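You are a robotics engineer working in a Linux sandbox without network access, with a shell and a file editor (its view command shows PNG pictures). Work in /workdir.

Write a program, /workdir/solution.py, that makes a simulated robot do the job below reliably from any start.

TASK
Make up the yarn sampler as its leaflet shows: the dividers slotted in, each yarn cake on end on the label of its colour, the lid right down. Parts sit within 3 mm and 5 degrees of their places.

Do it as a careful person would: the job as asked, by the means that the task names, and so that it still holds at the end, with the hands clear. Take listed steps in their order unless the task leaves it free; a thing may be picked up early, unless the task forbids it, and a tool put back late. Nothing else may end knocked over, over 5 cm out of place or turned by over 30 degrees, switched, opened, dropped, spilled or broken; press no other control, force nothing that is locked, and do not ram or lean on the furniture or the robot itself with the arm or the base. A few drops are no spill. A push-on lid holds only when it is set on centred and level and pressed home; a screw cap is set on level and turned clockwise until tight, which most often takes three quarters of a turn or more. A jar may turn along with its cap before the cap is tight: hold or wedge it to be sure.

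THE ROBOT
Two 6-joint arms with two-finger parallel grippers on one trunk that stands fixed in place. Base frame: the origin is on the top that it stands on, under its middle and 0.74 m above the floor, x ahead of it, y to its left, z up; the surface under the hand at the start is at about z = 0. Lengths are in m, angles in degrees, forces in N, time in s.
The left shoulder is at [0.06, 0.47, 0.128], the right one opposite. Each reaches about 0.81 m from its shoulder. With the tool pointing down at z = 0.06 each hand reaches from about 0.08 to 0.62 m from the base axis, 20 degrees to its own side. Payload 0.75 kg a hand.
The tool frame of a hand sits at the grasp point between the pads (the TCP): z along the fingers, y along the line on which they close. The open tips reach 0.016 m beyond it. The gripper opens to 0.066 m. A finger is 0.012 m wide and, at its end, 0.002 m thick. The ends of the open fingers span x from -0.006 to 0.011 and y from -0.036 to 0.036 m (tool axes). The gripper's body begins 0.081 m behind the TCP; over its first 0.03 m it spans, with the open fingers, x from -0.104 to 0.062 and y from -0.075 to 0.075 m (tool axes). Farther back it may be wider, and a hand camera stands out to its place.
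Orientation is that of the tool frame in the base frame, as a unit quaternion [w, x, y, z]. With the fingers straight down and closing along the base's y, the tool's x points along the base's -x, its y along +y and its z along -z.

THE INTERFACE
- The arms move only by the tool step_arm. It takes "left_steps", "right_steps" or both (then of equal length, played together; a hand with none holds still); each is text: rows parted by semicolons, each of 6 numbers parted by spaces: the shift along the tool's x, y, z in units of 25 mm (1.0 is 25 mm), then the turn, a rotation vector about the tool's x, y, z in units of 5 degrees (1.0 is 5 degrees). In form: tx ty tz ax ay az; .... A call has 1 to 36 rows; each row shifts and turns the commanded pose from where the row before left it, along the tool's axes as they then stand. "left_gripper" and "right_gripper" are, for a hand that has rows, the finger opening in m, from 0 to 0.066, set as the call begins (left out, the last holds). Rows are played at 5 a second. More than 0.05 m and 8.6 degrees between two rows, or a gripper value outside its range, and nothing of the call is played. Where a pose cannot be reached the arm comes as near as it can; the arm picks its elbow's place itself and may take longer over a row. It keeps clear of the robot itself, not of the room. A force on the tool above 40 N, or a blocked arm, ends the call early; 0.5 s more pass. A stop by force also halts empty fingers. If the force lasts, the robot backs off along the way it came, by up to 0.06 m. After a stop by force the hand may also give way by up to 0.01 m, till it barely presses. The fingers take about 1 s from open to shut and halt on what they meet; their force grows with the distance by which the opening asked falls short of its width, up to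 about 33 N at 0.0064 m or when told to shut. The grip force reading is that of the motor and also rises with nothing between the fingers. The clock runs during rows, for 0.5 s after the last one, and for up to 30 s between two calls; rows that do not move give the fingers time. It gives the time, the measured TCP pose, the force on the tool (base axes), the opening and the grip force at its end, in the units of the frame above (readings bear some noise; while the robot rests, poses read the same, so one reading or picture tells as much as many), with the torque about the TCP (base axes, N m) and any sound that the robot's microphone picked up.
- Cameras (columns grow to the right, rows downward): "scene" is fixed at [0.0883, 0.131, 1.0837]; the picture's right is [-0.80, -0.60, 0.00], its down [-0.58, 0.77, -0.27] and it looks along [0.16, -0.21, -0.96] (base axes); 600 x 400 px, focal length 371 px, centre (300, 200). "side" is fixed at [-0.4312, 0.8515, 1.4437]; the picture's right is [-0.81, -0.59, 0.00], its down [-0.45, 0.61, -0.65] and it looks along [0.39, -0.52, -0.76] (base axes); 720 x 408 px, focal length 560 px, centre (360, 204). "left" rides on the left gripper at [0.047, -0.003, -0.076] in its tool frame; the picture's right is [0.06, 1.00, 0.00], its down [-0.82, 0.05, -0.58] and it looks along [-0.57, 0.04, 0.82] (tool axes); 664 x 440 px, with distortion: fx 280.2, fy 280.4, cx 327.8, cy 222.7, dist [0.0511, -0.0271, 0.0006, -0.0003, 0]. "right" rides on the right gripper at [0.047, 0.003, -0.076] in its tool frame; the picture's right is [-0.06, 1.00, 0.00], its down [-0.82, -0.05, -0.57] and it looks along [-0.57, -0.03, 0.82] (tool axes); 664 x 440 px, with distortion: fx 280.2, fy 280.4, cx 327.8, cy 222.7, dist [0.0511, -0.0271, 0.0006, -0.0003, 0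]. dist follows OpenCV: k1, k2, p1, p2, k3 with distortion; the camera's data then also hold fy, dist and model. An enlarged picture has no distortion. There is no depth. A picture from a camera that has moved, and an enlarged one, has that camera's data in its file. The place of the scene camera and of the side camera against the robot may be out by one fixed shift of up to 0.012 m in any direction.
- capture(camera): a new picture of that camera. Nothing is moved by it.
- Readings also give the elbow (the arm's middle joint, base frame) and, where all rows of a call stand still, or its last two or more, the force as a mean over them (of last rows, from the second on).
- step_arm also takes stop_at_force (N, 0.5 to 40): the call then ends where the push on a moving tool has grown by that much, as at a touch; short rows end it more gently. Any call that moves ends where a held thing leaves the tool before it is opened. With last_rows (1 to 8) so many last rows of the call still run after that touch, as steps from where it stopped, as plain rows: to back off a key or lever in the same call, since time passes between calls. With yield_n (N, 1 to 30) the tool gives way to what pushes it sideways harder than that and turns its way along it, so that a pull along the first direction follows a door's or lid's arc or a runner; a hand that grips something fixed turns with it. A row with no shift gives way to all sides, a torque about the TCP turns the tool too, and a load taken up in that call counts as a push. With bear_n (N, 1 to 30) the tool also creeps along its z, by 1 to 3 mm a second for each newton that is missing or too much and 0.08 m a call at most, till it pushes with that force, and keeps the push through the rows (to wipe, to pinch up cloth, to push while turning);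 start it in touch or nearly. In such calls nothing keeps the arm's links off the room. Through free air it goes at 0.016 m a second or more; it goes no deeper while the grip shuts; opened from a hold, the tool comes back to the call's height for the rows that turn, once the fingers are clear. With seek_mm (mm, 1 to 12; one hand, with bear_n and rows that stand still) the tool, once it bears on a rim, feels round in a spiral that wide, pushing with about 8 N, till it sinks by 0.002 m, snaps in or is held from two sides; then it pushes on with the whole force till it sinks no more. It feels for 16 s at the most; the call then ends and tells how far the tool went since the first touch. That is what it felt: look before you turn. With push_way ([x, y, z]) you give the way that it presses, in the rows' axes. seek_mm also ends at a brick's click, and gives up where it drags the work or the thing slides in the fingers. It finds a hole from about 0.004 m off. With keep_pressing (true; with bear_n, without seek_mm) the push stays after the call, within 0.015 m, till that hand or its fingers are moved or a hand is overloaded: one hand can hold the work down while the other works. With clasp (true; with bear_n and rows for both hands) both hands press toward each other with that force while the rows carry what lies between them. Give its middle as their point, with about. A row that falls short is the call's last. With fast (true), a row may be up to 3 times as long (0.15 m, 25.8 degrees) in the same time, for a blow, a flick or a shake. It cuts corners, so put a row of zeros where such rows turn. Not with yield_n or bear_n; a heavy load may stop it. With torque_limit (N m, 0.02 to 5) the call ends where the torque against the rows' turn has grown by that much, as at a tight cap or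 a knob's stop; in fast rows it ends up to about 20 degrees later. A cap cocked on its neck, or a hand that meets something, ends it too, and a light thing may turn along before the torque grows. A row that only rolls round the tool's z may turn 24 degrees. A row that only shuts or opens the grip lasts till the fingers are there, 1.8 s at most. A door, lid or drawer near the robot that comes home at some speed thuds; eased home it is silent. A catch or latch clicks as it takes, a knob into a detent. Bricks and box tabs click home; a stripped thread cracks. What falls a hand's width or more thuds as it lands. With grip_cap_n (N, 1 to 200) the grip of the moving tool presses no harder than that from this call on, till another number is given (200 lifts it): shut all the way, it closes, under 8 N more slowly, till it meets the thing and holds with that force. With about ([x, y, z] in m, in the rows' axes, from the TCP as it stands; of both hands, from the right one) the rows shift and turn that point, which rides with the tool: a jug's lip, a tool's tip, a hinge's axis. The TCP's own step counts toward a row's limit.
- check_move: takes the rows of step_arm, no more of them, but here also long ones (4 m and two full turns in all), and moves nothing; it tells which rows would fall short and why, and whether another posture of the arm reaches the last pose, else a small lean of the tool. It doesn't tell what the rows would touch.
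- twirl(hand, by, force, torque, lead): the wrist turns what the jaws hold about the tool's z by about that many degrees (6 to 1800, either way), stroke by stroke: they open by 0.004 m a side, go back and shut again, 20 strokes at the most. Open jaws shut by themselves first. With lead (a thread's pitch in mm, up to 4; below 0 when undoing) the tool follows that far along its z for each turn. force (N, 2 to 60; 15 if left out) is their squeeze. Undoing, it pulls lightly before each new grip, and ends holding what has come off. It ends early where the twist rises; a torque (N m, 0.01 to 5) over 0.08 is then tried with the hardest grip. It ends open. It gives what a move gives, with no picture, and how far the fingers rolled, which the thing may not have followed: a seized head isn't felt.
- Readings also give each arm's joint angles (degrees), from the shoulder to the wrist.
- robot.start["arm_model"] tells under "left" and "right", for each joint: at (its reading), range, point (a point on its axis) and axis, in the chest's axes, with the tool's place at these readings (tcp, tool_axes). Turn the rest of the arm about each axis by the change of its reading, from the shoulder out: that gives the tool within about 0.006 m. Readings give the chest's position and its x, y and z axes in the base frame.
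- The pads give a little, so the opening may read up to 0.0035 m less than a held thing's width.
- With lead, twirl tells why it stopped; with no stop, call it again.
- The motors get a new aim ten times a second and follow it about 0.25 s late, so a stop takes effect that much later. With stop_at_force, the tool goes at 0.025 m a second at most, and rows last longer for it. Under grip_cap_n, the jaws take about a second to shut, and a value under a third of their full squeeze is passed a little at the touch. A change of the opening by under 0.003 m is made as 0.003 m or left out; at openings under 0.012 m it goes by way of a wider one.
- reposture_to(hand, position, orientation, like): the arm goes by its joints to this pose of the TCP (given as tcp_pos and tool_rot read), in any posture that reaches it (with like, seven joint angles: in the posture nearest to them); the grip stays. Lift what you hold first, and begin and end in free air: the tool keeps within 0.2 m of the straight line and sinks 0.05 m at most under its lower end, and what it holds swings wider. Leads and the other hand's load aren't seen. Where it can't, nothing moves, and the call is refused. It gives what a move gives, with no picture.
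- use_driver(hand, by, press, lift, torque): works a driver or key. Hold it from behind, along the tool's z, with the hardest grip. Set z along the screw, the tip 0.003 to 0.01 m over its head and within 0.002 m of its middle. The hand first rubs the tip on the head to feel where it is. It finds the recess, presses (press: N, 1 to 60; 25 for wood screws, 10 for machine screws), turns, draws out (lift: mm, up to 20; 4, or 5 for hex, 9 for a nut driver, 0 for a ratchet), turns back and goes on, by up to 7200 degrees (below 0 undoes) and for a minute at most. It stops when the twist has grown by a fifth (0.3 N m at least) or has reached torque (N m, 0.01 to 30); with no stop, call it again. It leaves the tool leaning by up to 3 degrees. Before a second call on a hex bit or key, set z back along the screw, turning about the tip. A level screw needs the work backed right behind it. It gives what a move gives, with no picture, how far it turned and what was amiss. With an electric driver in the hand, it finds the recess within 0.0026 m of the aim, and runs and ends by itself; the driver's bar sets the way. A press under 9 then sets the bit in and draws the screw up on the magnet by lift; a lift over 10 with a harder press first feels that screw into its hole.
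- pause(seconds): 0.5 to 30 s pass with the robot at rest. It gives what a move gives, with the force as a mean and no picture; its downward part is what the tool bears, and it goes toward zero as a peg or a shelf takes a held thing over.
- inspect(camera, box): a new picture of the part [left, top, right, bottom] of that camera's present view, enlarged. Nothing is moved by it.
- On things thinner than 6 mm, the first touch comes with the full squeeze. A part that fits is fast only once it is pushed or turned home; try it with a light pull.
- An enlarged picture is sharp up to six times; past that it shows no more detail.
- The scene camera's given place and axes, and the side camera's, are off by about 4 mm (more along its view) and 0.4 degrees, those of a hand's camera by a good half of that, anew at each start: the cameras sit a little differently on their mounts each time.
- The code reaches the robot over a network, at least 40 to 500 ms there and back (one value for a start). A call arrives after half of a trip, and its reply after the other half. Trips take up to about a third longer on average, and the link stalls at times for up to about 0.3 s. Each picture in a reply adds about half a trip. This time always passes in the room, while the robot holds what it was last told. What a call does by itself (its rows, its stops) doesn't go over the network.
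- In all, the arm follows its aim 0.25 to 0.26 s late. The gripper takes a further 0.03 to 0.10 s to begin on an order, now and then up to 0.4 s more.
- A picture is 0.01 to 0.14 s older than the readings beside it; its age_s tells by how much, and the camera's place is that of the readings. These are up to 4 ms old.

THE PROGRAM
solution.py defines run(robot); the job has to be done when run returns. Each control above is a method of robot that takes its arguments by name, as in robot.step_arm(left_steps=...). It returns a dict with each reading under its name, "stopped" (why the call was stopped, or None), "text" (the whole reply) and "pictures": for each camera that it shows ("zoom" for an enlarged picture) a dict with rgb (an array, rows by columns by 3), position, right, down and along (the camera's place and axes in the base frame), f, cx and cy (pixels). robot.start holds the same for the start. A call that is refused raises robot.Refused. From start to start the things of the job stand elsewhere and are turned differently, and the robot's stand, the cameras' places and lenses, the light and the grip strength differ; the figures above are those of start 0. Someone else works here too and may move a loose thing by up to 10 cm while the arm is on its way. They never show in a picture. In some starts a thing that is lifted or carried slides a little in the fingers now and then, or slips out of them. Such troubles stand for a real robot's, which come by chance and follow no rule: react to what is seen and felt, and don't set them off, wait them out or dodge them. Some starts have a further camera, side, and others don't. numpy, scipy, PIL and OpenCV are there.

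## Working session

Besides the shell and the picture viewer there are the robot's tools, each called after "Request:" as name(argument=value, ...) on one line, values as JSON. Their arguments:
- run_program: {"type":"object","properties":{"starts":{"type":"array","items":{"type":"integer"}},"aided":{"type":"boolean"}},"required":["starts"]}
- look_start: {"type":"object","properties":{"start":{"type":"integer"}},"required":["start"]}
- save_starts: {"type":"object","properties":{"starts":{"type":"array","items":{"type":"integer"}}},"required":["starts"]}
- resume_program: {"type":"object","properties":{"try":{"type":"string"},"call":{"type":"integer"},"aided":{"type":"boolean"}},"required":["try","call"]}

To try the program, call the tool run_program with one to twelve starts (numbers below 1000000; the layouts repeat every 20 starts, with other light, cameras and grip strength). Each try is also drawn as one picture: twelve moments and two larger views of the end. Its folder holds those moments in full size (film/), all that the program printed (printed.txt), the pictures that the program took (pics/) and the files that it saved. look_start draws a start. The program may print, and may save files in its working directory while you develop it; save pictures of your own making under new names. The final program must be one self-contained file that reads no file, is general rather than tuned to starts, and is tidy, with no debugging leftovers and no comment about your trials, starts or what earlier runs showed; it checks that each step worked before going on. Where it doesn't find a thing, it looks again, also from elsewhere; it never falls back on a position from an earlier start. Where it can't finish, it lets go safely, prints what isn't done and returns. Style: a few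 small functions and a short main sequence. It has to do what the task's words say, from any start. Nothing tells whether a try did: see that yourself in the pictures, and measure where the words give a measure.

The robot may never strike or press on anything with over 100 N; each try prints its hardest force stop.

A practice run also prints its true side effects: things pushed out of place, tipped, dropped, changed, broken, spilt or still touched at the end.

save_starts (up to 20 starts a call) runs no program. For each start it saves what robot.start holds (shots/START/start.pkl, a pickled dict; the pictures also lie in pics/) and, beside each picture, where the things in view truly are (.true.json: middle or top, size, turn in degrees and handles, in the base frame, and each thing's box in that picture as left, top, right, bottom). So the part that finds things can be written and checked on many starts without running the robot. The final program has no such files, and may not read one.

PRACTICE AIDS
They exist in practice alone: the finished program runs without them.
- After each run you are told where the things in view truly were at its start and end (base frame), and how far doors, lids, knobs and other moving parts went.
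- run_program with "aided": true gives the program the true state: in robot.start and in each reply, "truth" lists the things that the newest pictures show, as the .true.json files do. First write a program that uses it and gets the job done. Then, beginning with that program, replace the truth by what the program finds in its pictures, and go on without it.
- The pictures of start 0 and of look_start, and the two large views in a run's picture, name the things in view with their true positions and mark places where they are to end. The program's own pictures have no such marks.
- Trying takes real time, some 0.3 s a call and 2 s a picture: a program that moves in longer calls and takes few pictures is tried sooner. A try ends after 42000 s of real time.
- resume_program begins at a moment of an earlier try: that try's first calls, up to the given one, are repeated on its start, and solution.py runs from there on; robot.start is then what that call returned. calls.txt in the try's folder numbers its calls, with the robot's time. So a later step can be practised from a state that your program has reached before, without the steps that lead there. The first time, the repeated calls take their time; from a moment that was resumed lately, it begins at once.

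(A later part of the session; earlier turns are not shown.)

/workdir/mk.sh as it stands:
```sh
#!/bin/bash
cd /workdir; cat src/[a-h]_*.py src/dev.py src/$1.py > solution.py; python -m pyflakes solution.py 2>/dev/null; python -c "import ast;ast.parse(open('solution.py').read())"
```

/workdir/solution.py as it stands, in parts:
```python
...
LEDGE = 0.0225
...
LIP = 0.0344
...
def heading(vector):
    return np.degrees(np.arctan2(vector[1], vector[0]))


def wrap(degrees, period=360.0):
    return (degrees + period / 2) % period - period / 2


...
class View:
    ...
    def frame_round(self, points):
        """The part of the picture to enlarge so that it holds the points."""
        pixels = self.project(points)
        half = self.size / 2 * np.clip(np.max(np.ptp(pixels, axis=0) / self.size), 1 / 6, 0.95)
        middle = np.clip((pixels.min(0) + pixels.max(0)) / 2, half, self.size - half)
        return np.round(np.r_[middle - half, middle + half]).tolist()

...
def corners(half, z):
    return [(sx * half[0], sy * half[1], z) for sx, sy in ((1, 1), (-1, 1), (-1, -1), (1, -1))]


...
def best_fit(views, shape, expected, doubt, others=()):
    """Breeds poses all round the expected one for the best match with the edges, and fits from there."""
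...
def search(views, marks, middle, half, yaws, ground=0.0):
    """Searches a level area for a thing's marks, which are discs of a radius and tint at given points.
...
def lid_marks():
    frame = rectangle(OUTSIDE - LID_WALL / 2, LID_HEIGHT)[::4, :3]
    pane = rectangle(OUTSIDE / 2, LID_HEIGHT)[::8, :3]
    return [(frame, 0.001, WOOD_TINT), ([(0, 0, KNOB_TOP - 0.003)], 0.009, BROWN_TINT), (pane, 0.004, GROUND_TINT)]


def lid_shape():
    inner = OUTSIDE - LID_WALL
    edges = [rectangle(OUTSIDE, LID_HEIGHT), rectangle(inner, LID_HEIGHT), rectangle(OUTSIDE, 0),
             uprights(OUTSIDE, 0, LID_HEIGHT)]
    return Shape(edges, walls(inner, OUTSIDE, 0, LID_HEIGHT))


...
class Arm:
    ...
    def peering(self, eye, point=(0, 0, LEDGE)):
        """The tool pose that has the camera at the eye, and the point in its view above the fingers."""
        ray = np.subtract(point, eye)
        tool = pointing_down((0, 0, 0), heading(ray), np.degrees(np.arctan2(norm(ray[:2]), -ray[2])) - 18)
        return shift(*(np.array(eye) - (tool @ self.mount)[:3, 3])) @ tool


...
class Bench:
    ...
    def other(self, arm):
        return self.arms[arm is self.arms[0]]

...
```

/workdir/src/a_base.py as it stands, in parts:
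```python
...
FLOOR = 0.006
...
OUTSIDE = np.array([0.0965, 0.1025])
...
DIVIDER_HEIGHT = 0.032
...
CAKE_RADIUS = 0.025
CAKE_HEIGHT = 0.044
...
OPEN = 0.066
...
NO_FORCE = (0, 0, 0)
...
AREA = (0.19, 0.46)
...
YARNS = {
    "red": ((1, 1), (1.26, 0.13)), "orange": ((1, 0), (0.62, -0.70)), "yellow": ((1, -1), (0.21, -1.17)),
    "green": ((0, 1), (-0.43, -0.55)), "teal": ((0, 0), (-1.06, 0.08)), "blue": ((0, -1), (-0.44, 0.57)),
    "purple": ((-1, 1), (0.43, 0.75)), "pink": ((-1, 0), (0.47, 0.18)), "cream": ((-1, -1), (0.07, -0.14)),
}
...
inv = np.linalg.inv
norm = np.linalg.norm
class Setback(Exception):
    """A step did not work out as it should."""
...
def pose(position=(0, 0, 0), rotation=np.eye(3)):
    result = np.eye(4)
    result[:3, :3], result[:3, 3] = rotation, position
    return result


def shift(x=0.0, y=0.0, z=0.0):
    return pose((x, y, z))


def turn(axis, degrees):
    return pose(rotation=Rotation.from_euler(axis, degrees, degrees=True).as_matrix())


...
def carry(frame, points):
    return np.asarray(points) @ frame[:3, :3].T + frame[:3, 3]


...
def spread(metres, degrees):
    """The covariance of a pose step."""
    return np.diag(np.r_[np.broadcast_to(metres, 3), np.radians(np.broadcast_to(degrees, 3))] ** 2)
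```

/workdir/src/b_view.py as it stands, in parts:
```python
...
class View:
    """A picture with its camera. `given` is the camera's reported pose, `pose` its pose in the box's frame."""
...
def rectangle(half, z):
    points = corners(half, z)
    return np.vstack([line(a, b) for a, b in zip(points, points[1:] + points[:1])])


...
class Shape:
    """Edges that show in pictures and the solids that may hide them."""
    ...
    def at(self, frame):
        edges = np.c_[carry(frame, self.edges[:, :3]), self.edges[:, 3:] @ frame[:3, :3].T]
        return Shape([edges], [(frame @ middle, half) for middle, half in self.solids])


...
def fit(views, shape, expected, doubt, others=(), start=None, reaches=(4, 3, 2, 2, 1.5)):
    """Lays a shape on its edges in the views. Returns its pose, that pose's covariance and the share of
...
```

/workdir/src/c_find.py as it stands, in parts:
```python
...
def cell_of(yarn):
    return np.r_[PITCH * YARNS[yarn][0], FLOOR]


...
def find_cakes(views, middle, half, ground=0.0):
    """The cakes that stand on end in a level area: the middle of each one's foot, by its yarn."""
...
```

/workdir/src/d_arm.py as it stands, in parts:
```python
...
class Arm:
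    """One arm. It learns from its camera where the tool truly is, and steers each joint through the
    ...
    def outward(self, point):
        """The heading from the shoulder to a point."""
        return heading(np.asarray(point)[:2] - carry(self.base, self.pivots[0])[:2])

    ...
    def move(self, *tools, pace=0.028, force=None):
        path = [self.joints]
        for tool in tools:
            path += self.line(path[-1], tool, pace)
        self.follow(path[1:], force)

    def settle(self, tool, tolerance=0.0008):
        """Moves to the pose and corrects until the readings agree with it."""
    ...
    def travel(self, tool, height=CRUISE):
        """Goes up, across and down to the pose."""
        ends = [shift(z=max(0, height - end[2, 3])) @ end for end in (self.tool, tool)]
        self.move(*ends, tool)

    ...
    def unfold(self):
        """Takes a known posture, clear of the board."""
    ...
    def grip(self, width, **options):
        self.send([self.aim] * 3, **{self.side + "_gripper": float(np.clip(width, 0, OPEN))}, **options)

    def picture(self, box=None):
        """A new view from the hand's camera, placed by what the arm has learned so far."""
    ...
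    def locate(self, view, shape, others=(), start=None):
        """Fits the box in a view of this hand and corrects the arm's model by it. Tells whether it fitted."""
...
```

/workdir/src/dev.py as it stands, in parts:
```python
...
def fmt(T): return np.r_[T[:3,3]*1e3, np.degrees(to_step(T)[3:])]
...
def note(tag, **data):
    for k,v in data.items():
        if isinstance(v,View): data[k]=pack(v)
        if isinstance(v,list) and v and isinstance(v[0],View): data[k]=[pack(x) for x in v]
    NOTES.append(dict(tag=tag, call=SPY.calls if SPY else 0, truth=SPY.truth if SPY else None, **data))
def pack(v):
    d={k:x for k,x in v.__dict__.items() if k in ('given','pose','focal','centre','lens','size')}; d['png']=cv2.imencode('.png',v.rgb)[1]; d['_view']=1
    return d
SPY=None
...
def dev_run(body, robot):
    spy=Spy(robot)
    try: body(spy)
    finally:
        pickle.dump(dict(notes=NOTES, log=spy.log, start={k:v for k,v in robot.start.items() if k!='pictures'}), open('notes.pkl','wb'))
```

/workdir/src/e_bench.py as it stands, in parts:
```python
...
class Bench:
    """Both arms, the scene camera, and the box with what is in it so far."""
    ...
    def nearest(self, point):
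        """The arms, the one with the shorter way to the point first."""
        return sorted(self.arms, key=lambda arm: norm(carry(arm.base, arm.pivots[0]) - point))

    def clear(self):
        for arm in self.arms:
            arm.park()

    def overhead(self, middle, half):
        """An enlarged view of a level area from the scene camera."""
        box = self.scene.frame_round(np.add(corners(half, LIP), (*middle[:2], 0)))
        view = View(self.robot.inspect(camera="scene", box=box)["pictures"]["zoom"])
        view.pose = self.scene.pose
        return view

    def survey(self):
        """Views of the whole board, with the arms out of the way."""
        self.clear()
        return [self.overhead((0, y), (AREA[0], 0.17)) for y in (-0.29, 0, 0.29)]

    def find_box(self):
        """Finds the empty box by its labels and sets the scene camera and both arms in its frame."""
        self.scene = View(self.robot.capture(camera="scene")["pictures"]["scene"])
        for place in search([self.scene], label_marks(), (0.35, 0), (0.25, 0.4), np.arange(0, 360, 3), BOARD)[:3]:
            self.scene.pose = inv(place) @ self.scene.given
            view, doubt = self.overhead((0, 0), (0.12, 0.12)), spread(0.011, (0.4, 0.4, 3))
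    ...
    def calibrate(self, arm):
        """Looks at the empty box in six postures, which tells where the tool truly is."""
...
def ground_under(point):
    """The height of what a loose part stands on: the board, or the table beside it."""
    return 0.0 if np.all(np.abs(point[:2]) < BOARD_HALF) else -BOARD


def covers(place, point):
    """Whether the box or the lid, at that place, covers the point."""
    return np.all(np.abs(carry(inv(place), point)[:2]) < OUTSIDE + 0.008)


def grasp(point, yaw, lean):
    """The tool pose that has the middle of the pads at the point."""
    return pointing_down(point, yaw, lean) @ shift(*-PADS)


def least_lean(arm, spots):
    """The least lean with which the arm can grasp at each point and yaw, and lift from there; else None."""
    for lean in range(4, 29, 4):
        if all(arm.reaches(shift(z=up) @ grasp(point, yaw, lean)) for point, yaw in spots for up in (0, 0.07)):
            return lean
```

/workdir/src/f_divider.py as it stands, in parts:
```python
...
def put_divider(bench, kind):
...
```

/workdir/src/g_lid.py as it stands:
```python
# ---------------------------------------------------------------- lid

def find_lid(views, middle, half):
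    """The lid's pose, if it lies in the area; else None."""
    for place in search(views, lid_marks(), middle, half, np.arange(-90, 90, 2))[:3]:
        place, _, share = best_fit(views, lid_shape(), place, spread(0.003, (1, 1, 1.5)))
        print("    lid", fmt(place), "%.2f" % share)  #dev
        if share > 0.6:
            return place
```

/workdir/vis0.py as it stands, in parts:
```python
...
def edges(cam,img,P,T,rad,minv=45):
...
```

View /workdir/runs/016_start1/film.png

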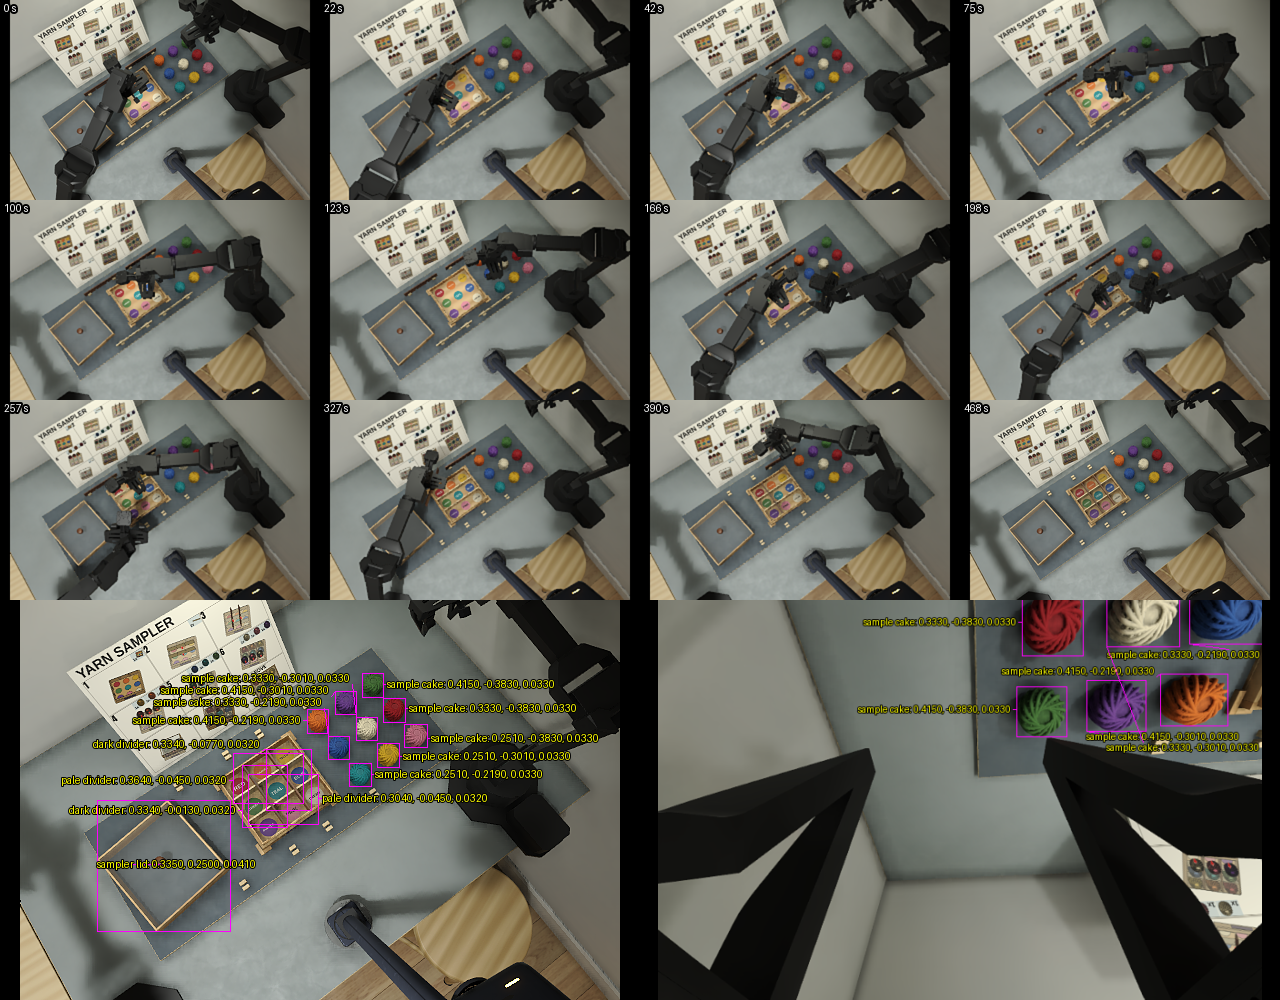

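View /workdir/v/a.png

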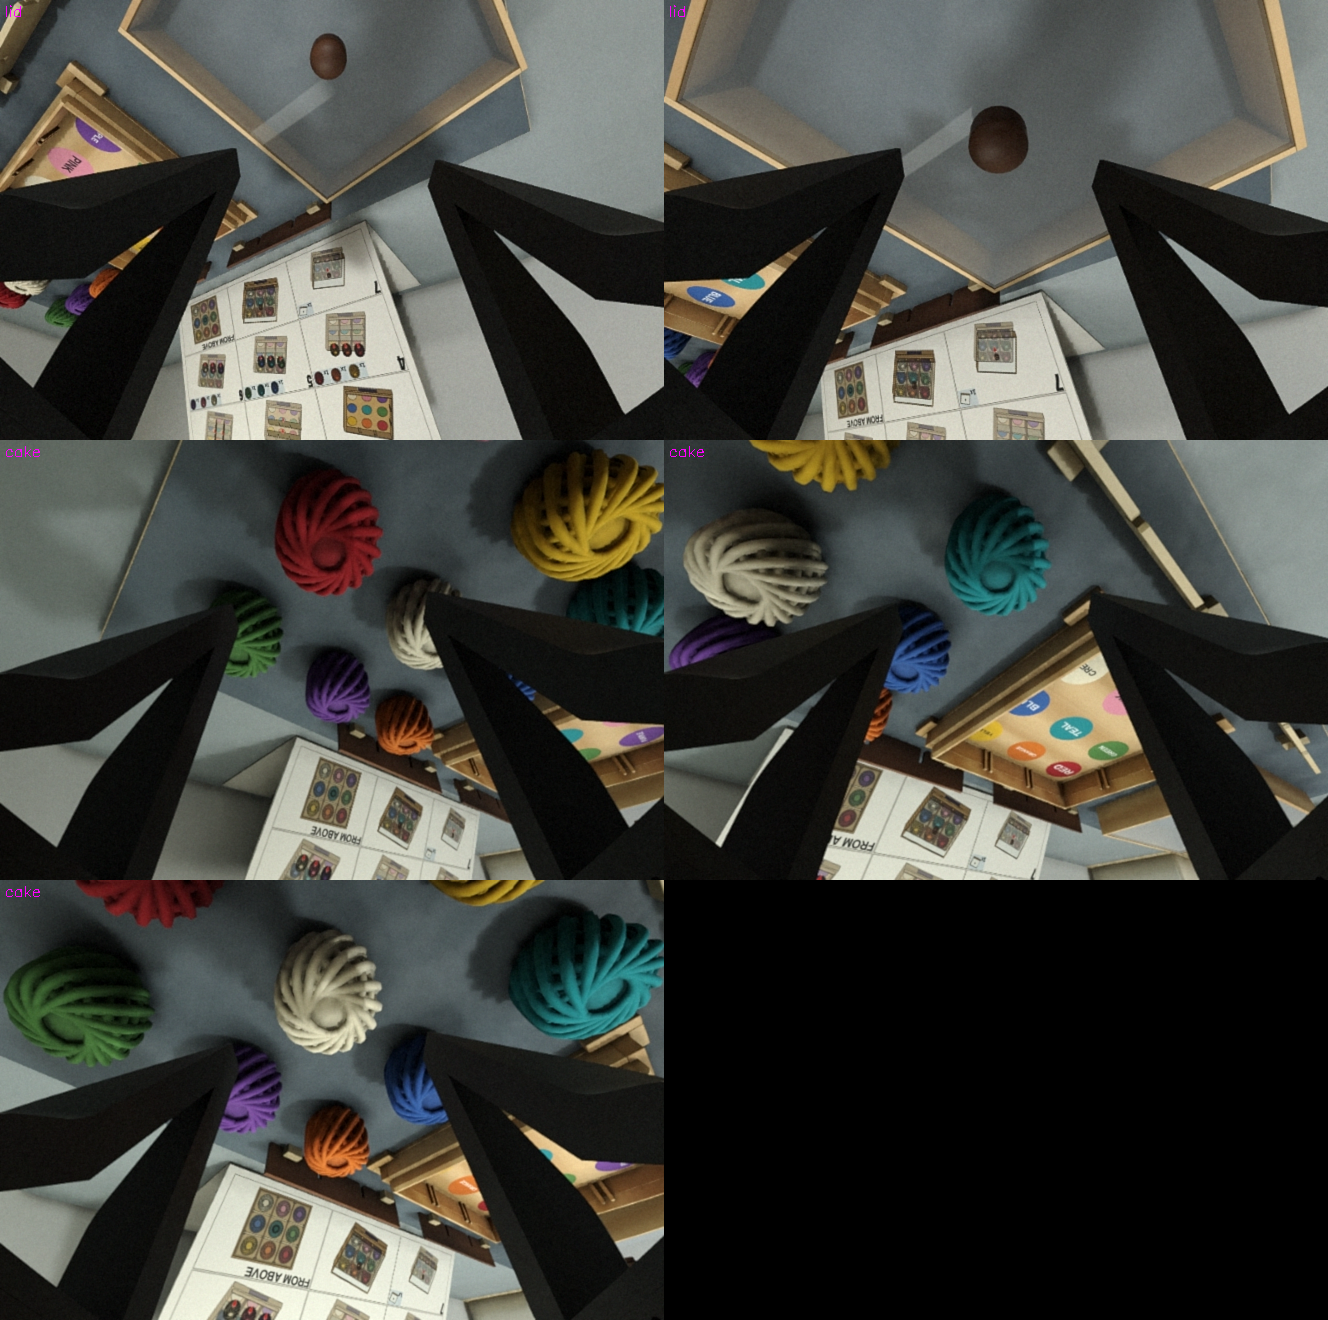

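```bash
cd /workdir && mv src/g_lid.py src/h_lid.py && cat > src/g_cake.py <<'E'
# ---------------------------------------------------------------- cakes

CAKE_GRASP = np.array([0, 0, 0.033])
CAKE_GRIP = 6
# The hand's heading that puts the fingers in a cell's corners, and an opening that fits there.
CORNER_YAW = 42
CELL_OPENING = 0.056


def cake_shape():
    half = np.array([0.96 * CAKE_RADIUS, 0.4 * CAKE_RADIUS, CAKE_HEIGHT / 2])
    return Shape(solids=[(turn("z", yaw) @ shift(z=half[2]), half) for yaw in range(0, 180, 45)])


def standing_cakes(views):
    """The foot of each cake that stands on end, by its yarn."""
    cakes = {}
    for yarn, foot in find_cakes(views, (0, 0), AREA).items():
        ground = FLOOR if covers(np.eye(4), foot) else ground_under(foot)
        cakes.update(find_cakes(views, foot, (0.008, 0.008), ground))
    return cakes


def room_for_fingers(foot, yaw, obstacles):
    """How far the open fingers stay from the obstacles, as far as it matters."""
    fingers = carry(shift(*foot) @ turn("z", yaw), [(0, 0.038, 0), (0, -0.038, 0)])
    return min([0.015] + [norm((finger - point)[:2]) - radius for finger in fingers for point, radius in obstacles])


def plan_cake(bench, foot, cell, obstacles):
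    """The arm and the lean for a cake, and the hand's heading where it stands and at its cell."""
    for arm in bench.nearest(foot):
        corner, out = -arm.sign * CORNER_YAW, arm.outward(foot)
        yaws = [corner] if covers(np.eye(4), foot) else out + np.arange(-90, 91, 10)
        for yaw in sorted(yaws, key=lambda yaw: abs(yaw - out) * 5e-5 - room_for_fingers(foot, yaw, obstacles)):
            lean = least_lean(arm, [(foot + CAKE_GRASP, yaw), (cell + CAKE_GRASP, corner)])
            if lean:
                return arm, lean, yaw, corner
    raise Setback("a cake is out of reach")


def see_cake(bench, arm, yarn, foot):
    """Where the hand's camera sees the foot of a cake that is near the given one and at its height."""
    view = arm.picture()
    if covers(np.eye(4), foot):
        arm.locate(view, bench.box, cake_shape().at(shift(*foot)).solids)
    seen = find_cakes([view], foot, (0.015, 0.015), foot[2]).get(yarn)
    note("cake", view=view, foot=foot, seen=seen, yarn=yarn, tool=arm.tool)  #dev
    print("    cake", yarn, foot * 1e3, None if seen is None else (seen - foot) * 1e3)  #dev
    if seen is None:
        raise Setback("the %s cake is not where it should be" % yarn)
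    return seen


def fetch_cake(bench, arm, yarn, foot, hold):
    """Grips a cake. Returns its foot in the tool's frame."""
    arm.travel(shift(*foot) @ shift(z=0.045) @ hold)
    foot = see_cake(bench, arm, yarn, foot)
    arm.grip(CELL_OPENING if covers(np.eye(4), foot) else OPEN)
    arm.settle(shift(*foot) @ hold, 0.0015)
    arm.grip(0, grip_cap_n=CAKE_GRIP)
    print("  gripped", yarn, arm.side, arm.width, arm.reply[arm.side + "_gripper_force"])  #dev
    if not 0.04 < arm.width < 0.054:
        raise Setback("the fingers missed the %s cake" % yarn)
    return carry(inv(arm.tool), see_cake(bench, arm, yarn, foot))


def lower_cake(bench, arm, yarn, held, hold):
    """Sets a held cake down in the middle of its cell."""
    cell, turned = cell_of(yarn), pose(rotation=hold[:3, :3])
    arm.travel(shift(*cell) @ shift(z=CAKE_HEIGHT + 0.008) @ turned @ shift(*-held))
    held = carry(inv(arm.tool), see_cake(bench, arm, yarn, carry(arm.tool, held)))
    arm.settle(shift(*cell) @ shift(z=DIVIDER_HEIGHT + 0.004) @ turned @ shift(*-held), 0.001)
    for _ in range(4):
        down = shift(*cell) @ turned @ shift(*-held)
        arm.settle(shift(z=0.003) @ down, 0.0008)
        arm.move(down, pace=0.002, force=(0, 0, -2))
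        foot = see_cake(bench, arm, yarn, np.r_[carry(arm.tool, held)[:2], FLOOR])
        print("  down", (foot - cell) * 1e3, "z by hold %.1f" % (1e3 * (carry(arm.tool, held)[2] - FLOOR)))  #dev
        if norm(foot - cell) < 0.0012:
            break
        held = carry(inv(arm.tool), foot)
    arm.move(arm.tool, force=NO_FORCE)
    arm.grip(CELL_OPENING)
    arm.move(shift(z=0.035) @ arm.tool, pace=0.006)
    arm.grip(OPEN)
    print("  released", (see_cake(bench, arm, yarn, cell) - cell) * 1e3)  #dev


def put_cake(bench, yarn):
    """Brings a cake to its cell, and takes it again as long as it stands off its label."""
    cell = cell_of(yarn)
    for _ in range(4):
        views = bench.survey()
        cakes = standing_cakes(views)
        note("survey", views=views, cakes=cakes)  #dev
        if yarn not in cakes:
            raise Setback("the %s cake does not stand anywhere in view" % yarn)
        foot = cakes.pop(yarn)
        print("  scene", yarn, (foot - cell) * 1e3)  #dev
        if norm(foot - cell) < 0.002:
            bench.box += cake_shape().at(shift(*cell))
            return
        obstacles = [(other, CAKE_RADIUS) for other in cakes.values()]
        obstacles += [(point, 0.002) for point in rectangle(OUTSIDE, 0)[:, :3]]
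        arm, lean, yaw, corner = plan_cake(bench, foot, cell, obstacles)
        print("  plan", arm.side, lean, "%.0f" % yaw)  #dev
        held = fetch_cake(bench, arm, yarn, foot, grasp(CAKE_GRASP, yaw, lean))
        lower_cake(bench, arm, yarn, held, grasp(CAKE_GRASP, corner, lean))
    raise Setback("the %s cake stands off its label" % yarn)


E
python - <<'E'
import re
s=open('/workdir/src/e_bench.py').read()
old='''        self.clear()
        return [self.overhead((0, y), (AREA[0], 0.17)) for y in (-0.29, 0, 0.29)]
'''
new='''        self.clear()
        views = [self.overhead((0, y), (AREA[0], 0.17)) for y in (-0.29, 0, 0.29)]
        frame, _, share = fit(views[1:2], self.box, np.eye(4), spread((0.002, 0.002, 1e-5), (1e-3, 1e-3, 0.5)))
        print("    survey box %.2f" % share, fmt(frame))  #dev
        for view in (self.scene, *views) if share > 0.6 else ():
            view.pose = inv(frame) @ view.pose
        return views
'''
assert old in s
open('/workdir/src/e_bench.py','w').write(s.replace(old,new))
s=open('/workdir/src/dev.py').read()
s+='''def checkpoint(bench, name):
    d=dict(arms=[{k:v for k,v in a.__dict__.items() if k not in('robot','reply')} for a in bench.arms], box=(bench.box.edges,bench.box.solids), free=bench.free,
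           scene=pack(bench.scene), extra={k:v for k,v in bench.__dict__.items() if k not in ('arms','box','free','scene','robot')})
    d['scene']['png']=None
    pickle.dump(d,open('ck_%s.pkl'%name,'wb')); print('CHECKPOINT',name,'call',SPY.calls)
def restore(robot, blob):
    import base64
    d=pickle.loads(zlib.decompress(base64.b64decode(blob)))
    b=Bench.__new__(Bench); b.robot=robot; b.arms=[]
    for a in d['arms']:
        arm=Arm.__new__(Arm); arm.__dict__.update(a); arm.robot=robot; arm.reply=robot.start; b.arms.append(arm)
    b.box=Shape([d['box'][0]],d['box'][1]); b.free=d['free']; b.scene=View.__new__(View); b.scene.__dict__.update(d['scene']); b.__dict__.update(d['extra'])
    return b
'''
open('/workdir/src/dev.py','w').write(s)
E
cat > src/x8.py <<'E'
def body(robot):
    bench = Bench(robot)
    for arm in bench.arms: arm.unfold()
    bench.find_box()
    for arm in bench.arms: bench.calibrate(arm)
    for kind in ("pale","dark"):
        for _ in range(2):
            print("==",kind,robot.calls)
            put_divider(bench,kind)
    bench.clear()
    checkpoint(bench,'div')
    for yarn in YARNS:
        print("==",yarn,robot.calls)
        put_cake(bench,yarn)
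    bench.clear()
    checkpoint(bench,'cake')
def run(robot): dev_run(body,robot)
E
./mk.sh x8; cat runs/016_start1/calls.txt | head -20
```

```text
1 2.3 s reposture_to
2 3.8 s reposture_to
3 3.9 s capture
4 4.8 s inspect
5 10.8 s step_arm
6 12.7 s step_arm
7 14.5 s step_arm
8 16.4 s step_arm
9 18.2 s step_arm
10 20.1 s step_arm
11 21.9 s step_arm
12 22.1 s capture
13 28.8 s step_arm
14 28.9 s capture
15 35.5 s step_arm
16 41.6 s step_arm
17 41.7 s capture
18 48.4 s step_arm
19 48.5 s capture
20 53.1 s step_arm
```

Request:
run_program(starts=[5])

```text
start 5: the program ran to its end; ended at 1112 s after 683 calls; force stops 0; side effects: none; picture: runs/017_start5/film.png
truly, at the start (base frame, m): pale divider middle [0.198, 0.068, 0.027], turned -90.0 degrees; dark divider middle [0.475, 0.068, 0.027], turned -90.0 degrees; pale divider middle [0.198, -0.156, 0.027], turned -90.0 degrees; dark divider middle [0.475, -0.156, 0.027], turned -90.0 degrees; sample cake middle [0.333, -0.383, 0.033], turned -90.0 degrees; sample cake middle [0.421, -0.206, 0.033], turned 94.0 degrees; sample cake middle [0.251, -0.301, 0.033], turned -10.0 degrees; sample cake middle [0.415, -0.383, 0.033], turned 30.0 degrees; sample cake middle [0.251, -0.219, 0.033], turned 70.0 degrees; sample cake middle [0.333, -0.219, 0.033], turned 110.0 degrees; sample cake middle [0.415, -0.301, 0.033], turned 150.0 degrees; sample cake middle [0.251, -0.383, 0.033], turned -170.0 degrees; sample cake middle [0.333, -0.301, 0.033], turned -130.0 degrees; sampler lid middle [0.341, 0.272, 0.041], turned 76.0 degrees; sampler box middle [0.335, -0.044, 0.028], turned -90.0 degrees; sampler board middle [0.34, -0.044, 0.011], turned -90.0 degrees
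truly, at the end (base frame, m): pale divider middle [0.364, -0.044, 0.032], turned -90.0 degrees; dark divider middle [0.334, -0.012, 0.032], turned 0.0 degrees; pale divider middle [0.305, -0.044, 0.032], turned -90.0 degrees; dark divider middle [0.334, -0.076, 0.032], turned 180.0 degrees; sample cake middle [0.394, 0.02, 0.038], turned -64.0 degrees; sample cake middle [0.395, -0.044, 0.038], turned 98.0 degrees; sample cake middle [0.394, -0.108, 0.038], turned -11.0 degrees; sample cake middle [0.335, 0.022, 0.038], turned 57.0 degrees; sample cake middle [0.334, -0.045, 0.038], turned 58.0 degrees; sample cake middle [0.333, -0.108, 0.038], turned 109.0 degrees; sample cake middle [0.274, 0.022, 0.038], turned 166.0 degrees; sample cake middle [0.276, -0.043, 0.038], turned -153.0 degrees; sample cake middle [0.275, -0.107, 0.038], turned -120.0 degrees; sampler lid middle [0.341, 0.272, 0.041], turned 76.0 degrees; yellow baby jumper middle [0.622, 0.741, 0.029], its own corners (two of the hem, then the upper outer ends) [[0.58, 0.812, 0.006], [0.688, 0.631, 0.009], [0.673, 0.771, 0.008], [0.665, 0.769, 0.005]], the middle of its top edge [0.659, 0.798, 0.019], 21% lying open; finishing basket middle [0.625, 0.725, 0.04], turned -90.0 degrees
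urple [-1.2  1.4  0. ]
== pink 600
    survey box 0.80 [ 0.   -0.02 -0.    0.    0.    0.01]
  scene pink [ -23.  -338.4   -6. ]
  plan right 4 25
    cake pink [ -83.  -338.4    0. ] [0.  0.4 0. ]
  gripped pink right 0.049 6.3
    cake pink [ -83. -338.    0.] [ 0.  -0.8  0. ]
    locate right 0.73 [ 0.06  0.29  0.34  0.02 -0.03  0.01]
    cake pink [-64.12  -2.25  50.88] [0.4 0.8 0. ]
    first share 0.57
    locate right 0.57 [-0.44  0.36 -0.05  0.02 -0.01  0.03]
    cake pink [-60.43  -0.51   6.  ] [-1.6 -0.8  0. ]
  down [-2.03 -1.31  0.  ] z by hold -1.2
    first share 0.60
    locate right 0.58 [ 0.17  0.15  0.06  0.03 -0.02 -0.02]
    cake pink [-60.92   1.46   6.  ] [-0.4  0.   0. ]
  down [-1.32  1.46  0.  ] z by hold 0.0
    first share 0.61
    locate right 0.61 [-0.18 -0.2  -0.13 -0.02  0.01  0.01]
    cake pink [-60.84  -0.24   6.  ] [-0.4  0.   0. ]
  down [-1.24 -0.24  0.  ] z by hold -0.2
    first share 0.55
    locate right 0.54 [ 0.   -0.02  0.13  0.01 -0.01 -0.02]
    cake pink [-59.64   0.2    6.  ] [0. 0. 0.]
  down [0.36 0.2  0.  ] z by hold -0.2
    first share 0.61
    locate right 0.62 [ 0.33 -0.28  0.21 -0.01 -0.03 -0.05]
    cake pink [-60.   0.   6.] [0.4 0.4 0. ]
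  released [0.4 0.4 0. ]
    survey box 0.78 [-0.    0.03 -0.    0.    0.    0.02]
  scene pink [0.8 0.8 0. ]
== cream 647
    survey box 0.79 [-0.01  0.   -0.    0.    0.    0.  ]
  scene cream [  58.6 -192.4   -6. ]
  plan right 4 32
    cake cream [  -1.4 -256.4    0. ] [0.4 0.8 0. ]
  gripped cream right 0.049 6.8
    cake cream [  -1.  -255.6    0. ] [-0.8  0.4  0. ]
    locate right 0.79 [-0.08 -0.35  0.31  0.   -0.04  0.04]
    cake cream [-63.08 -64.61  55.67] [ 0.8 -0.4  0. ]
    first share 0.69
    locate right 0.66 [-0.51  0.51  0.33  0.03 -0.02  0.02]
    cake cream [-60.44 -65.32   6.  ] [-1.2  0.   0. ]
  down [-1.64 -1.32  0.  ] z by hold -1.4
    first share 0.64
    locate right 0.64 [ 0.07 -0.41 -0.11 -0.04  0.01 -0.03]
    cake cream [-59.79 -64.86   6.  ] [-0.4 -0.4  0. ]
  down [-0.19 -1.26  0.  ] z by hold 0.1
    first share 0.62
    locate right 0.62 [-0.06  0.03 -0.06 -0.02  0.01  0.01]
    cake cream [-59.79 -64.42   6.  ] [-0.4  0.   0. ]
  down [-0.19 -0.42  0.  ] z by hold 0.1
    first share 0.66
    locate right 0.66 [ 0.28 -0.18 -0.1  -0.04 -0.01  0.  ]
    cake cream [-60. -64.   6.] [0.4 0.  0. ]
  released [0.4 0.  0. ]
    survey box 0.78 [-0.02 -0.01 -0.    0.    0.    0.  ]
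  scene cream [0.4 0.6 0. ]
CHECKPOINT cake call 683
```

```bash
cd /workdir && grep -h "==\|down\|!!\|gripped\|released\|scene\|plan\|CHECK" runs/017_start5/printed.txt | sed -n '9,200p' | cut -c1-120
```

```text
CHECKPOINT div call 264
== red 264
  scene red [ -61. -403.   -6.]
  plan right 16 18
  gripped red right 0.0494 3.8
  down [-3.37 -3.05  0.  ] z by hold -1.7
  down [-1.36 -1.24  0.  ] z by hold -0.5
  down [-0.77 -0.38  0.  ] z by hold 0.0
  released [0.4 1.2 0. ]
  scene red [1.  2.4 0. ]
  plan left 8 -42
  gripped red left 0.0494 4.2
  down [ 0.02 -0.33  0.  ] z by hold 0.9
  released [ 2. -2.  0.]
  scene red [ 2.4 -2.6  0. ]
  plan left 8 -42
  gripped red left 0.049 7.0
  down [ 0.64 -1.84  0.  ] z by hold 1.1
  down [ 1.68 -2.21  0.  ] z by hold 2.3
  down [-0.   -0.81  0.  ] z by hold -0.8
  released [-1.2  0.   0. ]
  scene red [-0.6 -0.8  0. ]
== orange 376
  scene orange [  26.4 -162.4   -6. ]
  plan right 4 37
  gripped orange right 0.0486 8.4
  down [-0.24 -1.29  0.  ] z by hold -1.8
  down [-0.56 -0.91  0.  ] z by hold 0.1
  released [ 0.  -0.8  0. ]
  scene orange [ 0.  -0.2  0. ]
== yellow 413
  scene yellow [-143. -193.   -6.]
  plan right 4 42
  gripped yellow right 0.0486 8.2
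  down [0.93 1.18 0.  ] z by hold 0.4
  down [1.29 0.57 0.  ] z by hold 0.2
  down [-1.11  0.97  0.  ] z by hold 1.0
  down [-0.1  -0.83  0.  ] z by hold -1.6
  released [-0.8 -1.2  0. ]
  scene yellow [-0.6 -0.8  0. ]
== green 463
  scene green [  81.  -402.4   -6. ]
  plan right 8 14
  gripped green right 0.049 6.9
  down [-1.69 -2.63  0.  ] z by hold -2.0
  down [-0.69  0.1   0.  ] z by hold 0.1
  released [-0.4  0.4  0. ]
  scene green [-0.2  0.8  0. ]
== teal 499
  scene teal [ -83. -175.   -6.]
  plan right 4 53
  gripped teal right 0.049 6.9
  down [ 0.11 -0.88  0.  ] z by hold -0.1
  released [-0.8 -1.6  0. ]
  scene teal [-0.2 -0.8  0. ]
== blue 530
  scene blue [  -1.4 -110.4   -6. ]
  plan right 4 43
  gripped blue right 0.0494 4.1
  down [-0.77 -0.89  0.  ] z by hold -1.6
  released [-1.6 -0.8  0. ]
  scene blue [-1.6 -0.2  0. ]
== purple 561
  scene purple [ 140.6 -320.2   -6. ]
  plan right 4 26
  gripped purple right 0.0486 8.2
  down [-2.37 -1.41  0.  ] z by hold -0.9
  down [-0.89  0.73  0.  ] z by hold -0.9
  released [-1.6  1.2  0. ]
  scene purple [-1.2  1.4  0. ]
== pink 600
  scene pink [ -23.  -338.4   -6. ]
  plan right 4 25
  gripped pink right 0.049 6.3
  down [-2.03 -1.31  0.  ] z by hold -1.2
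  down [-1.32  1.46  0.  ] z by hold 0.0
  down [-1.24 -0.24  0.  ] z by hold -0.2
  down [0.36 0.2  0.  ] z by hold -0.2
  released [0.4 0.4 0. ]
  scene pink [0.8 0.8 0. ]
== cream 647
  scene cream [  58.6 -192.4   -6. ]
  plan right 4 32
  gripped cream right 0.049 6.8
  down [-1.64 -1.32  0.  ] z by hold -1.4
  down [-0.19 -1.26  0.  ] z by hold 0.1
  down [-0.19 -0.42  0.  ] z by hold 0.1
  released [0.4 0.  0. ]
  scene cream [0.4 0.6 0. ]
CHECKPOINT cake call 683
```

View /workdir/runs/017_start5/film.png

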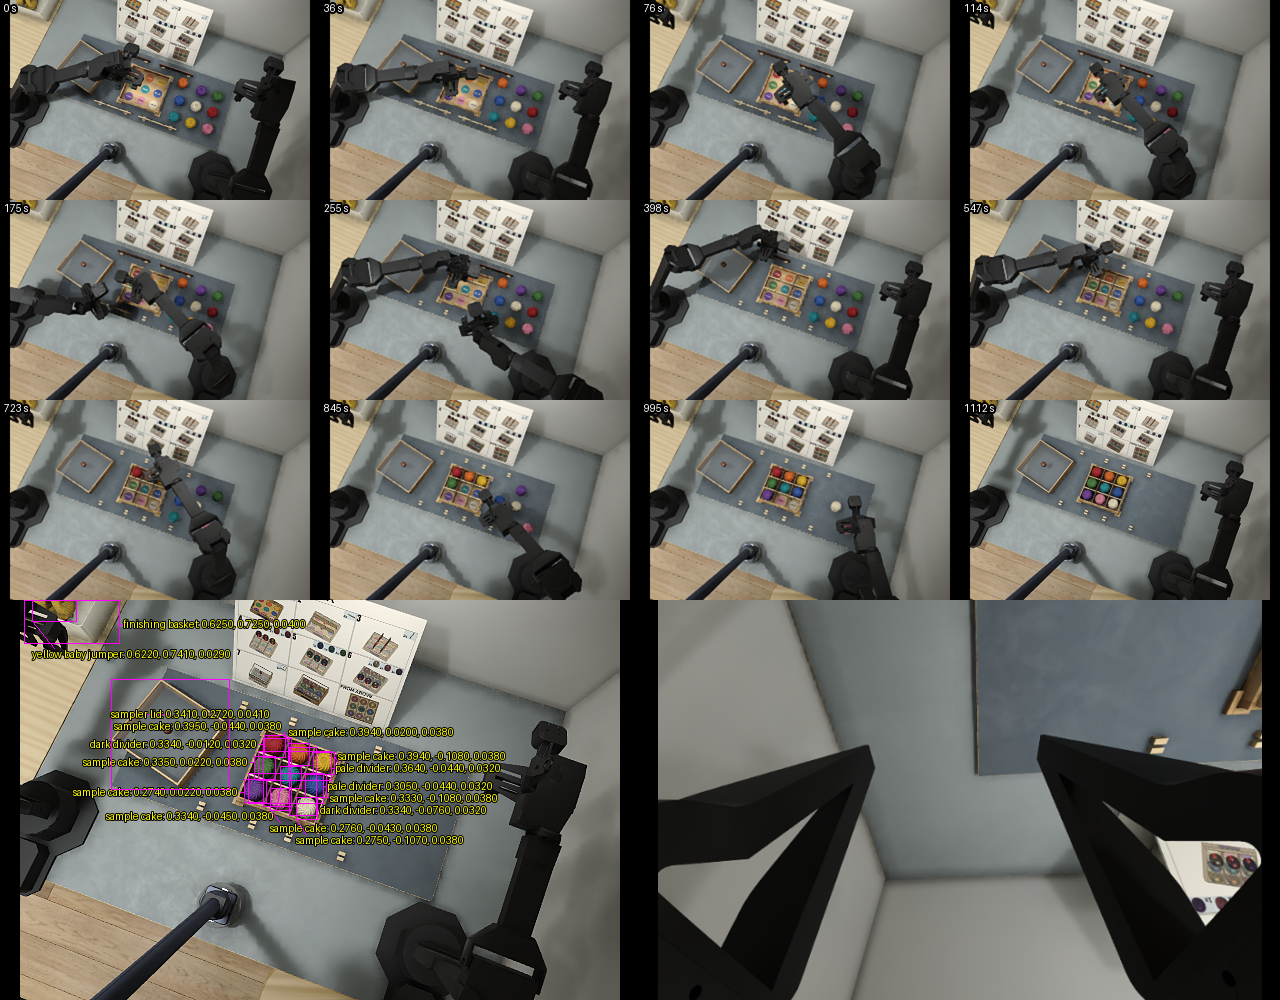

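```bash
cd /workdir && python - <<'E'
s=open('/workdir/src/g_cake.py').read()
a=s.index('def lower_cake'); b=s.index('def put_cake')
s=s[:a]+'''def lower_cake(bench, arm, yarn, held, hold):
    """Sets a held cake down in the middle of its cell."""
    cell, turned = shift(*cell_of(yarn)), pose(rotation=hold[:3, :3])
    arm.travel(shift(z=CAKE_HEIGHT + 0.008) @ cell @ turned @ shift(*-held))
    held = carry(inv(arm.tool), see_cake(bench, arm, yarn, carry(arm.tool, held)))
    arm.settle(shift(z=DIVIDER_HEIGHT + 0.004) @ cell @ turned @ shift(*-held), 0.0012)
    for _ in range(3):
        arm.settle(shift(z=0.001) @ cell @ turned @ shift(*-held), 0.0007)
        foot = see_cake(bench, arm, yarn, carry(arm.tool, held))
        print("  down", (foot - cell[:3, 3]) * 1e3)  #dev
        if norm((foot - cell[:3, 3])[:2]) < 0.001:
            break
        held = carry(inv(arm.tool), foot)
    arm.grip(CELL_OPENING)
    print("  opened", (see_cake(bench, arm, yarn, cell_of(yarn)) - cell_of(yarn)) * 1e3)  #dev
    arm.move(shift(z=0.035) @ arm.tool, pace=0.006)
    arm.grip(OPEN)
    print("  released", (see_cake(bench, arm, yarn, cell_of(yarn)) - cell_of(yarn)) * 1e3)  #dev


'''+s[b:]
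s=s.replace("if norm(foot - cell) < 0.002:","if norm(foot - cell) < 0.0018:")
open('/workdir/src/g_cake.py','w').write(s)
E
cat > src/h_lid.py <<'E'
# ---------------------------------------------------------------- lid

KNOB_GRASP = np.array([0, 0, 0.0505])


def find_lid(views, middle, half):
    """The lid's pose, if it lies in the area; else None."""
    for place in search(views, lid_marks(), middle, half, np.arange(-90, 90, 2))[:3]:
        place, _, share = best_fit(views, lid_shape(), place, spread((0.003, 0.003, 0.001), (0.4, 0.4, 1.5)))
        print("    lid", fmt(place), "%.2f" % share)  #dev
        if share > 0.7:
            return place


def plan_lid(bench, place):
    """The arm for the lid, the lid's pose taken the handier way round, and the tool's pose on it."""
    plans = []
    for arm, flip, swing in itertools.product(bench.nearest(place[:3, 3]), (0, 180), (0, 20, -20)):
        start, yaw = place @ turn("z", flip), arm.outward((0, 0)) + swing
        twist = abs(wrap(heading(start[:3, 0]) + yaw - arm.outward(place[:3, 3])))
        spots = [(carry(start, KNOB_GRASP), heading(start[:3, 0]) + yaw), (KNOB_GRASP + (0, 0, LEDGE), yaw)]
        lean = twist < 110 and least_lean(arm, spots)
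        if lean:
            plans.append((lean + twist / 10 + 100 * (arm.sign * place[1, 3] < 0), arm, start, grasp(KNOB_GRASP, yaw, lean)))
    if not plans:
        raise Setback("the lid is out of reach")
    return min(plans, key=lambda plan: plan[0])[1:]


def fetch_lid(bench, place):
    """Takes the lid by its knob. Returns the arm and the lid's pose in its tool's frame."""
    arm, place, hold = plan_lid(bench, place)
    print("  plan", arm.side, fmt(place), fmt(hold))  #dev
    arm.travel(shift(z=0.05) @ place @ hold)
    view = arm.picture()
    seen, _, share = best_fit([view], lid_shape(), place, spread((0.003, 0.003, 0.001), (0.4, 0.4, 1)))
    note("lidpick", view=view, place=place, seen=seen)  #dev
    print("  lid by hand %.2f" % share, fmt(inv(place) @ seen))  #dev
    if share < 0.6:
        raise Setback("the lid is no longer where it was")
    arm.settle(seen @ hold, 0.001)
    arm.grip(0, grip_cap_n=200)
    print("  gripped", arm.width, fmt(inv(seen @ hold) @ arm.tool))  #dev
    if not 0.018 < arm.width < 0.027:
        raise Setback("the fingers missed the lid's knob")
    return arm, inv(arm.tool) @ seen


def see_lid(bench, arm, expected):
    """Measures the lid at the box with both hands' cameras and the scene camera."""
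    shape, helper, tool = lid_shape(), bench.other(arm), arm.tool
    views, solids = [hand.picture() for hand in (arm, helper)], shape.at(expected).solids
    helper.locate(views[1], bench.box, solids)
    expected = arm.tool @ inv(tool) @ expected
    views[1] = helper.picture(views[1].frame_round(carry(expected @ np.diag([1.1, 1.1, 1, 1]), shape.edges[:, :3])))
    views.append(bench.overhead((0, 0), (0.125, 0.125)))
    for scale in (1, 2.5):
        place, _, share = best_fit(views, shape, expected, spread(0.002 * scale, 1.2 * scale), bench.box.solids)
        print("  lid seen %.2f" % share, fmt(place), "vs expected", fmt(inv(expected) @ place), arm.reply[arm.side + "_contact_force"])  #dev
        note("lid", views=views, place=place, expected=expected, solids=bench.box.solids)  #dev
        if share > 0.6:
            return place
    raise Setback("the lid is not where it should be")


def corner_offsets(place, height):
    """How far the lid's lower corners are from being square over the box at that height."""
    return carry(place, corners(OUTSIDE, 0)) - corners(OUTSIDE, height)


def put_lid(bench):
    place = find_lid(bench.survey(), (0, 0), AREA)
    if place is None:
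        raise Setback("the lid is not in view")
    arm, held = fetch_lid(bench, place)
    helper, clear = bench.other(arm), FLOOR + CAKE_HEIGHT + 0.018
    arm.move(shift(z=clear - place[2, 3]) @ arm.tool, pace=0.012)
    helper.travel(helper.peering((-0.12, helper.sign * 0.26, 0.18)))
    helper.locate(helper.picture(), bench.box)
    arm.move(shift(z=clear) @ inv(held), pace=0.018)
    held = inv(arm.tool) @ see_lid(bench, arm, arm.tool @ held)
    for _ in range(4):
        arm.settle(shift(z=LIP + 0.005) @ inv(held), 0.0007)
        place = see_lid(bench, arm, arm.tool @ held)
        held = inv(arm.tool) @ place
        if np.abs(corner_offsets(place, LIP + 0.005) * (1, 1, 0.5)).max() < 0.0012:
            break
    arm.move(shift(z=LIP - 0.004) @ inv(held), pace=0.002, force=NO_FORCE)
    place = see_lid(bench, arm, arm.tool @ held)
    for push in (2, 5, 10, 16, 24):
        held = inv(arm.tool) @ place
        arm.move(shift(z=LEDGE) @ inv(held), pace=0.002, force=(0, 0, -push))
        print("  push", push)  #dev
        place = see_lid(bench, arm, arm.tool @ held)
    arm.move(arm.tool, force=NO_FORCE)
    arm.grip(OPEN)
    arm.move(shift(z=0.04) @ arm.tool, pace=0.008)
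    see_lid(bench, arm, place)


E
cat > ck.sh <<'E'
#!/bin/bash
# ck.sh RUNDIR name xN : build with an embedded checkpoint
cd /workdir; ./mk.sh $3
python - <<P
import zlib,base64
b=base64.b64encode(zlib.compress(open('runs/$1/ck_$2.pkl','rb').read())).decode()
open('solution.py','a').write('\nBLOB=%r\n'%b)
P
E
chmod +x ck.sh
cat > src/x9.py <<'E'
def body(robot):
    bench = restore(robot, BLOB)
    for yarn in YARNS:
        print("==",yarn,robot.calls)
        put_cake(bench,yarn)
    bench.clear()
    checkpoint(bench,'cake')
    put_lid(bench)
    bench.clear()
def run(robot): dev_run(body,robot)
E
./ck.sh 017_start5 div x9; wc solution.py
```

```text
 1227  7201 82962 solution.py
```

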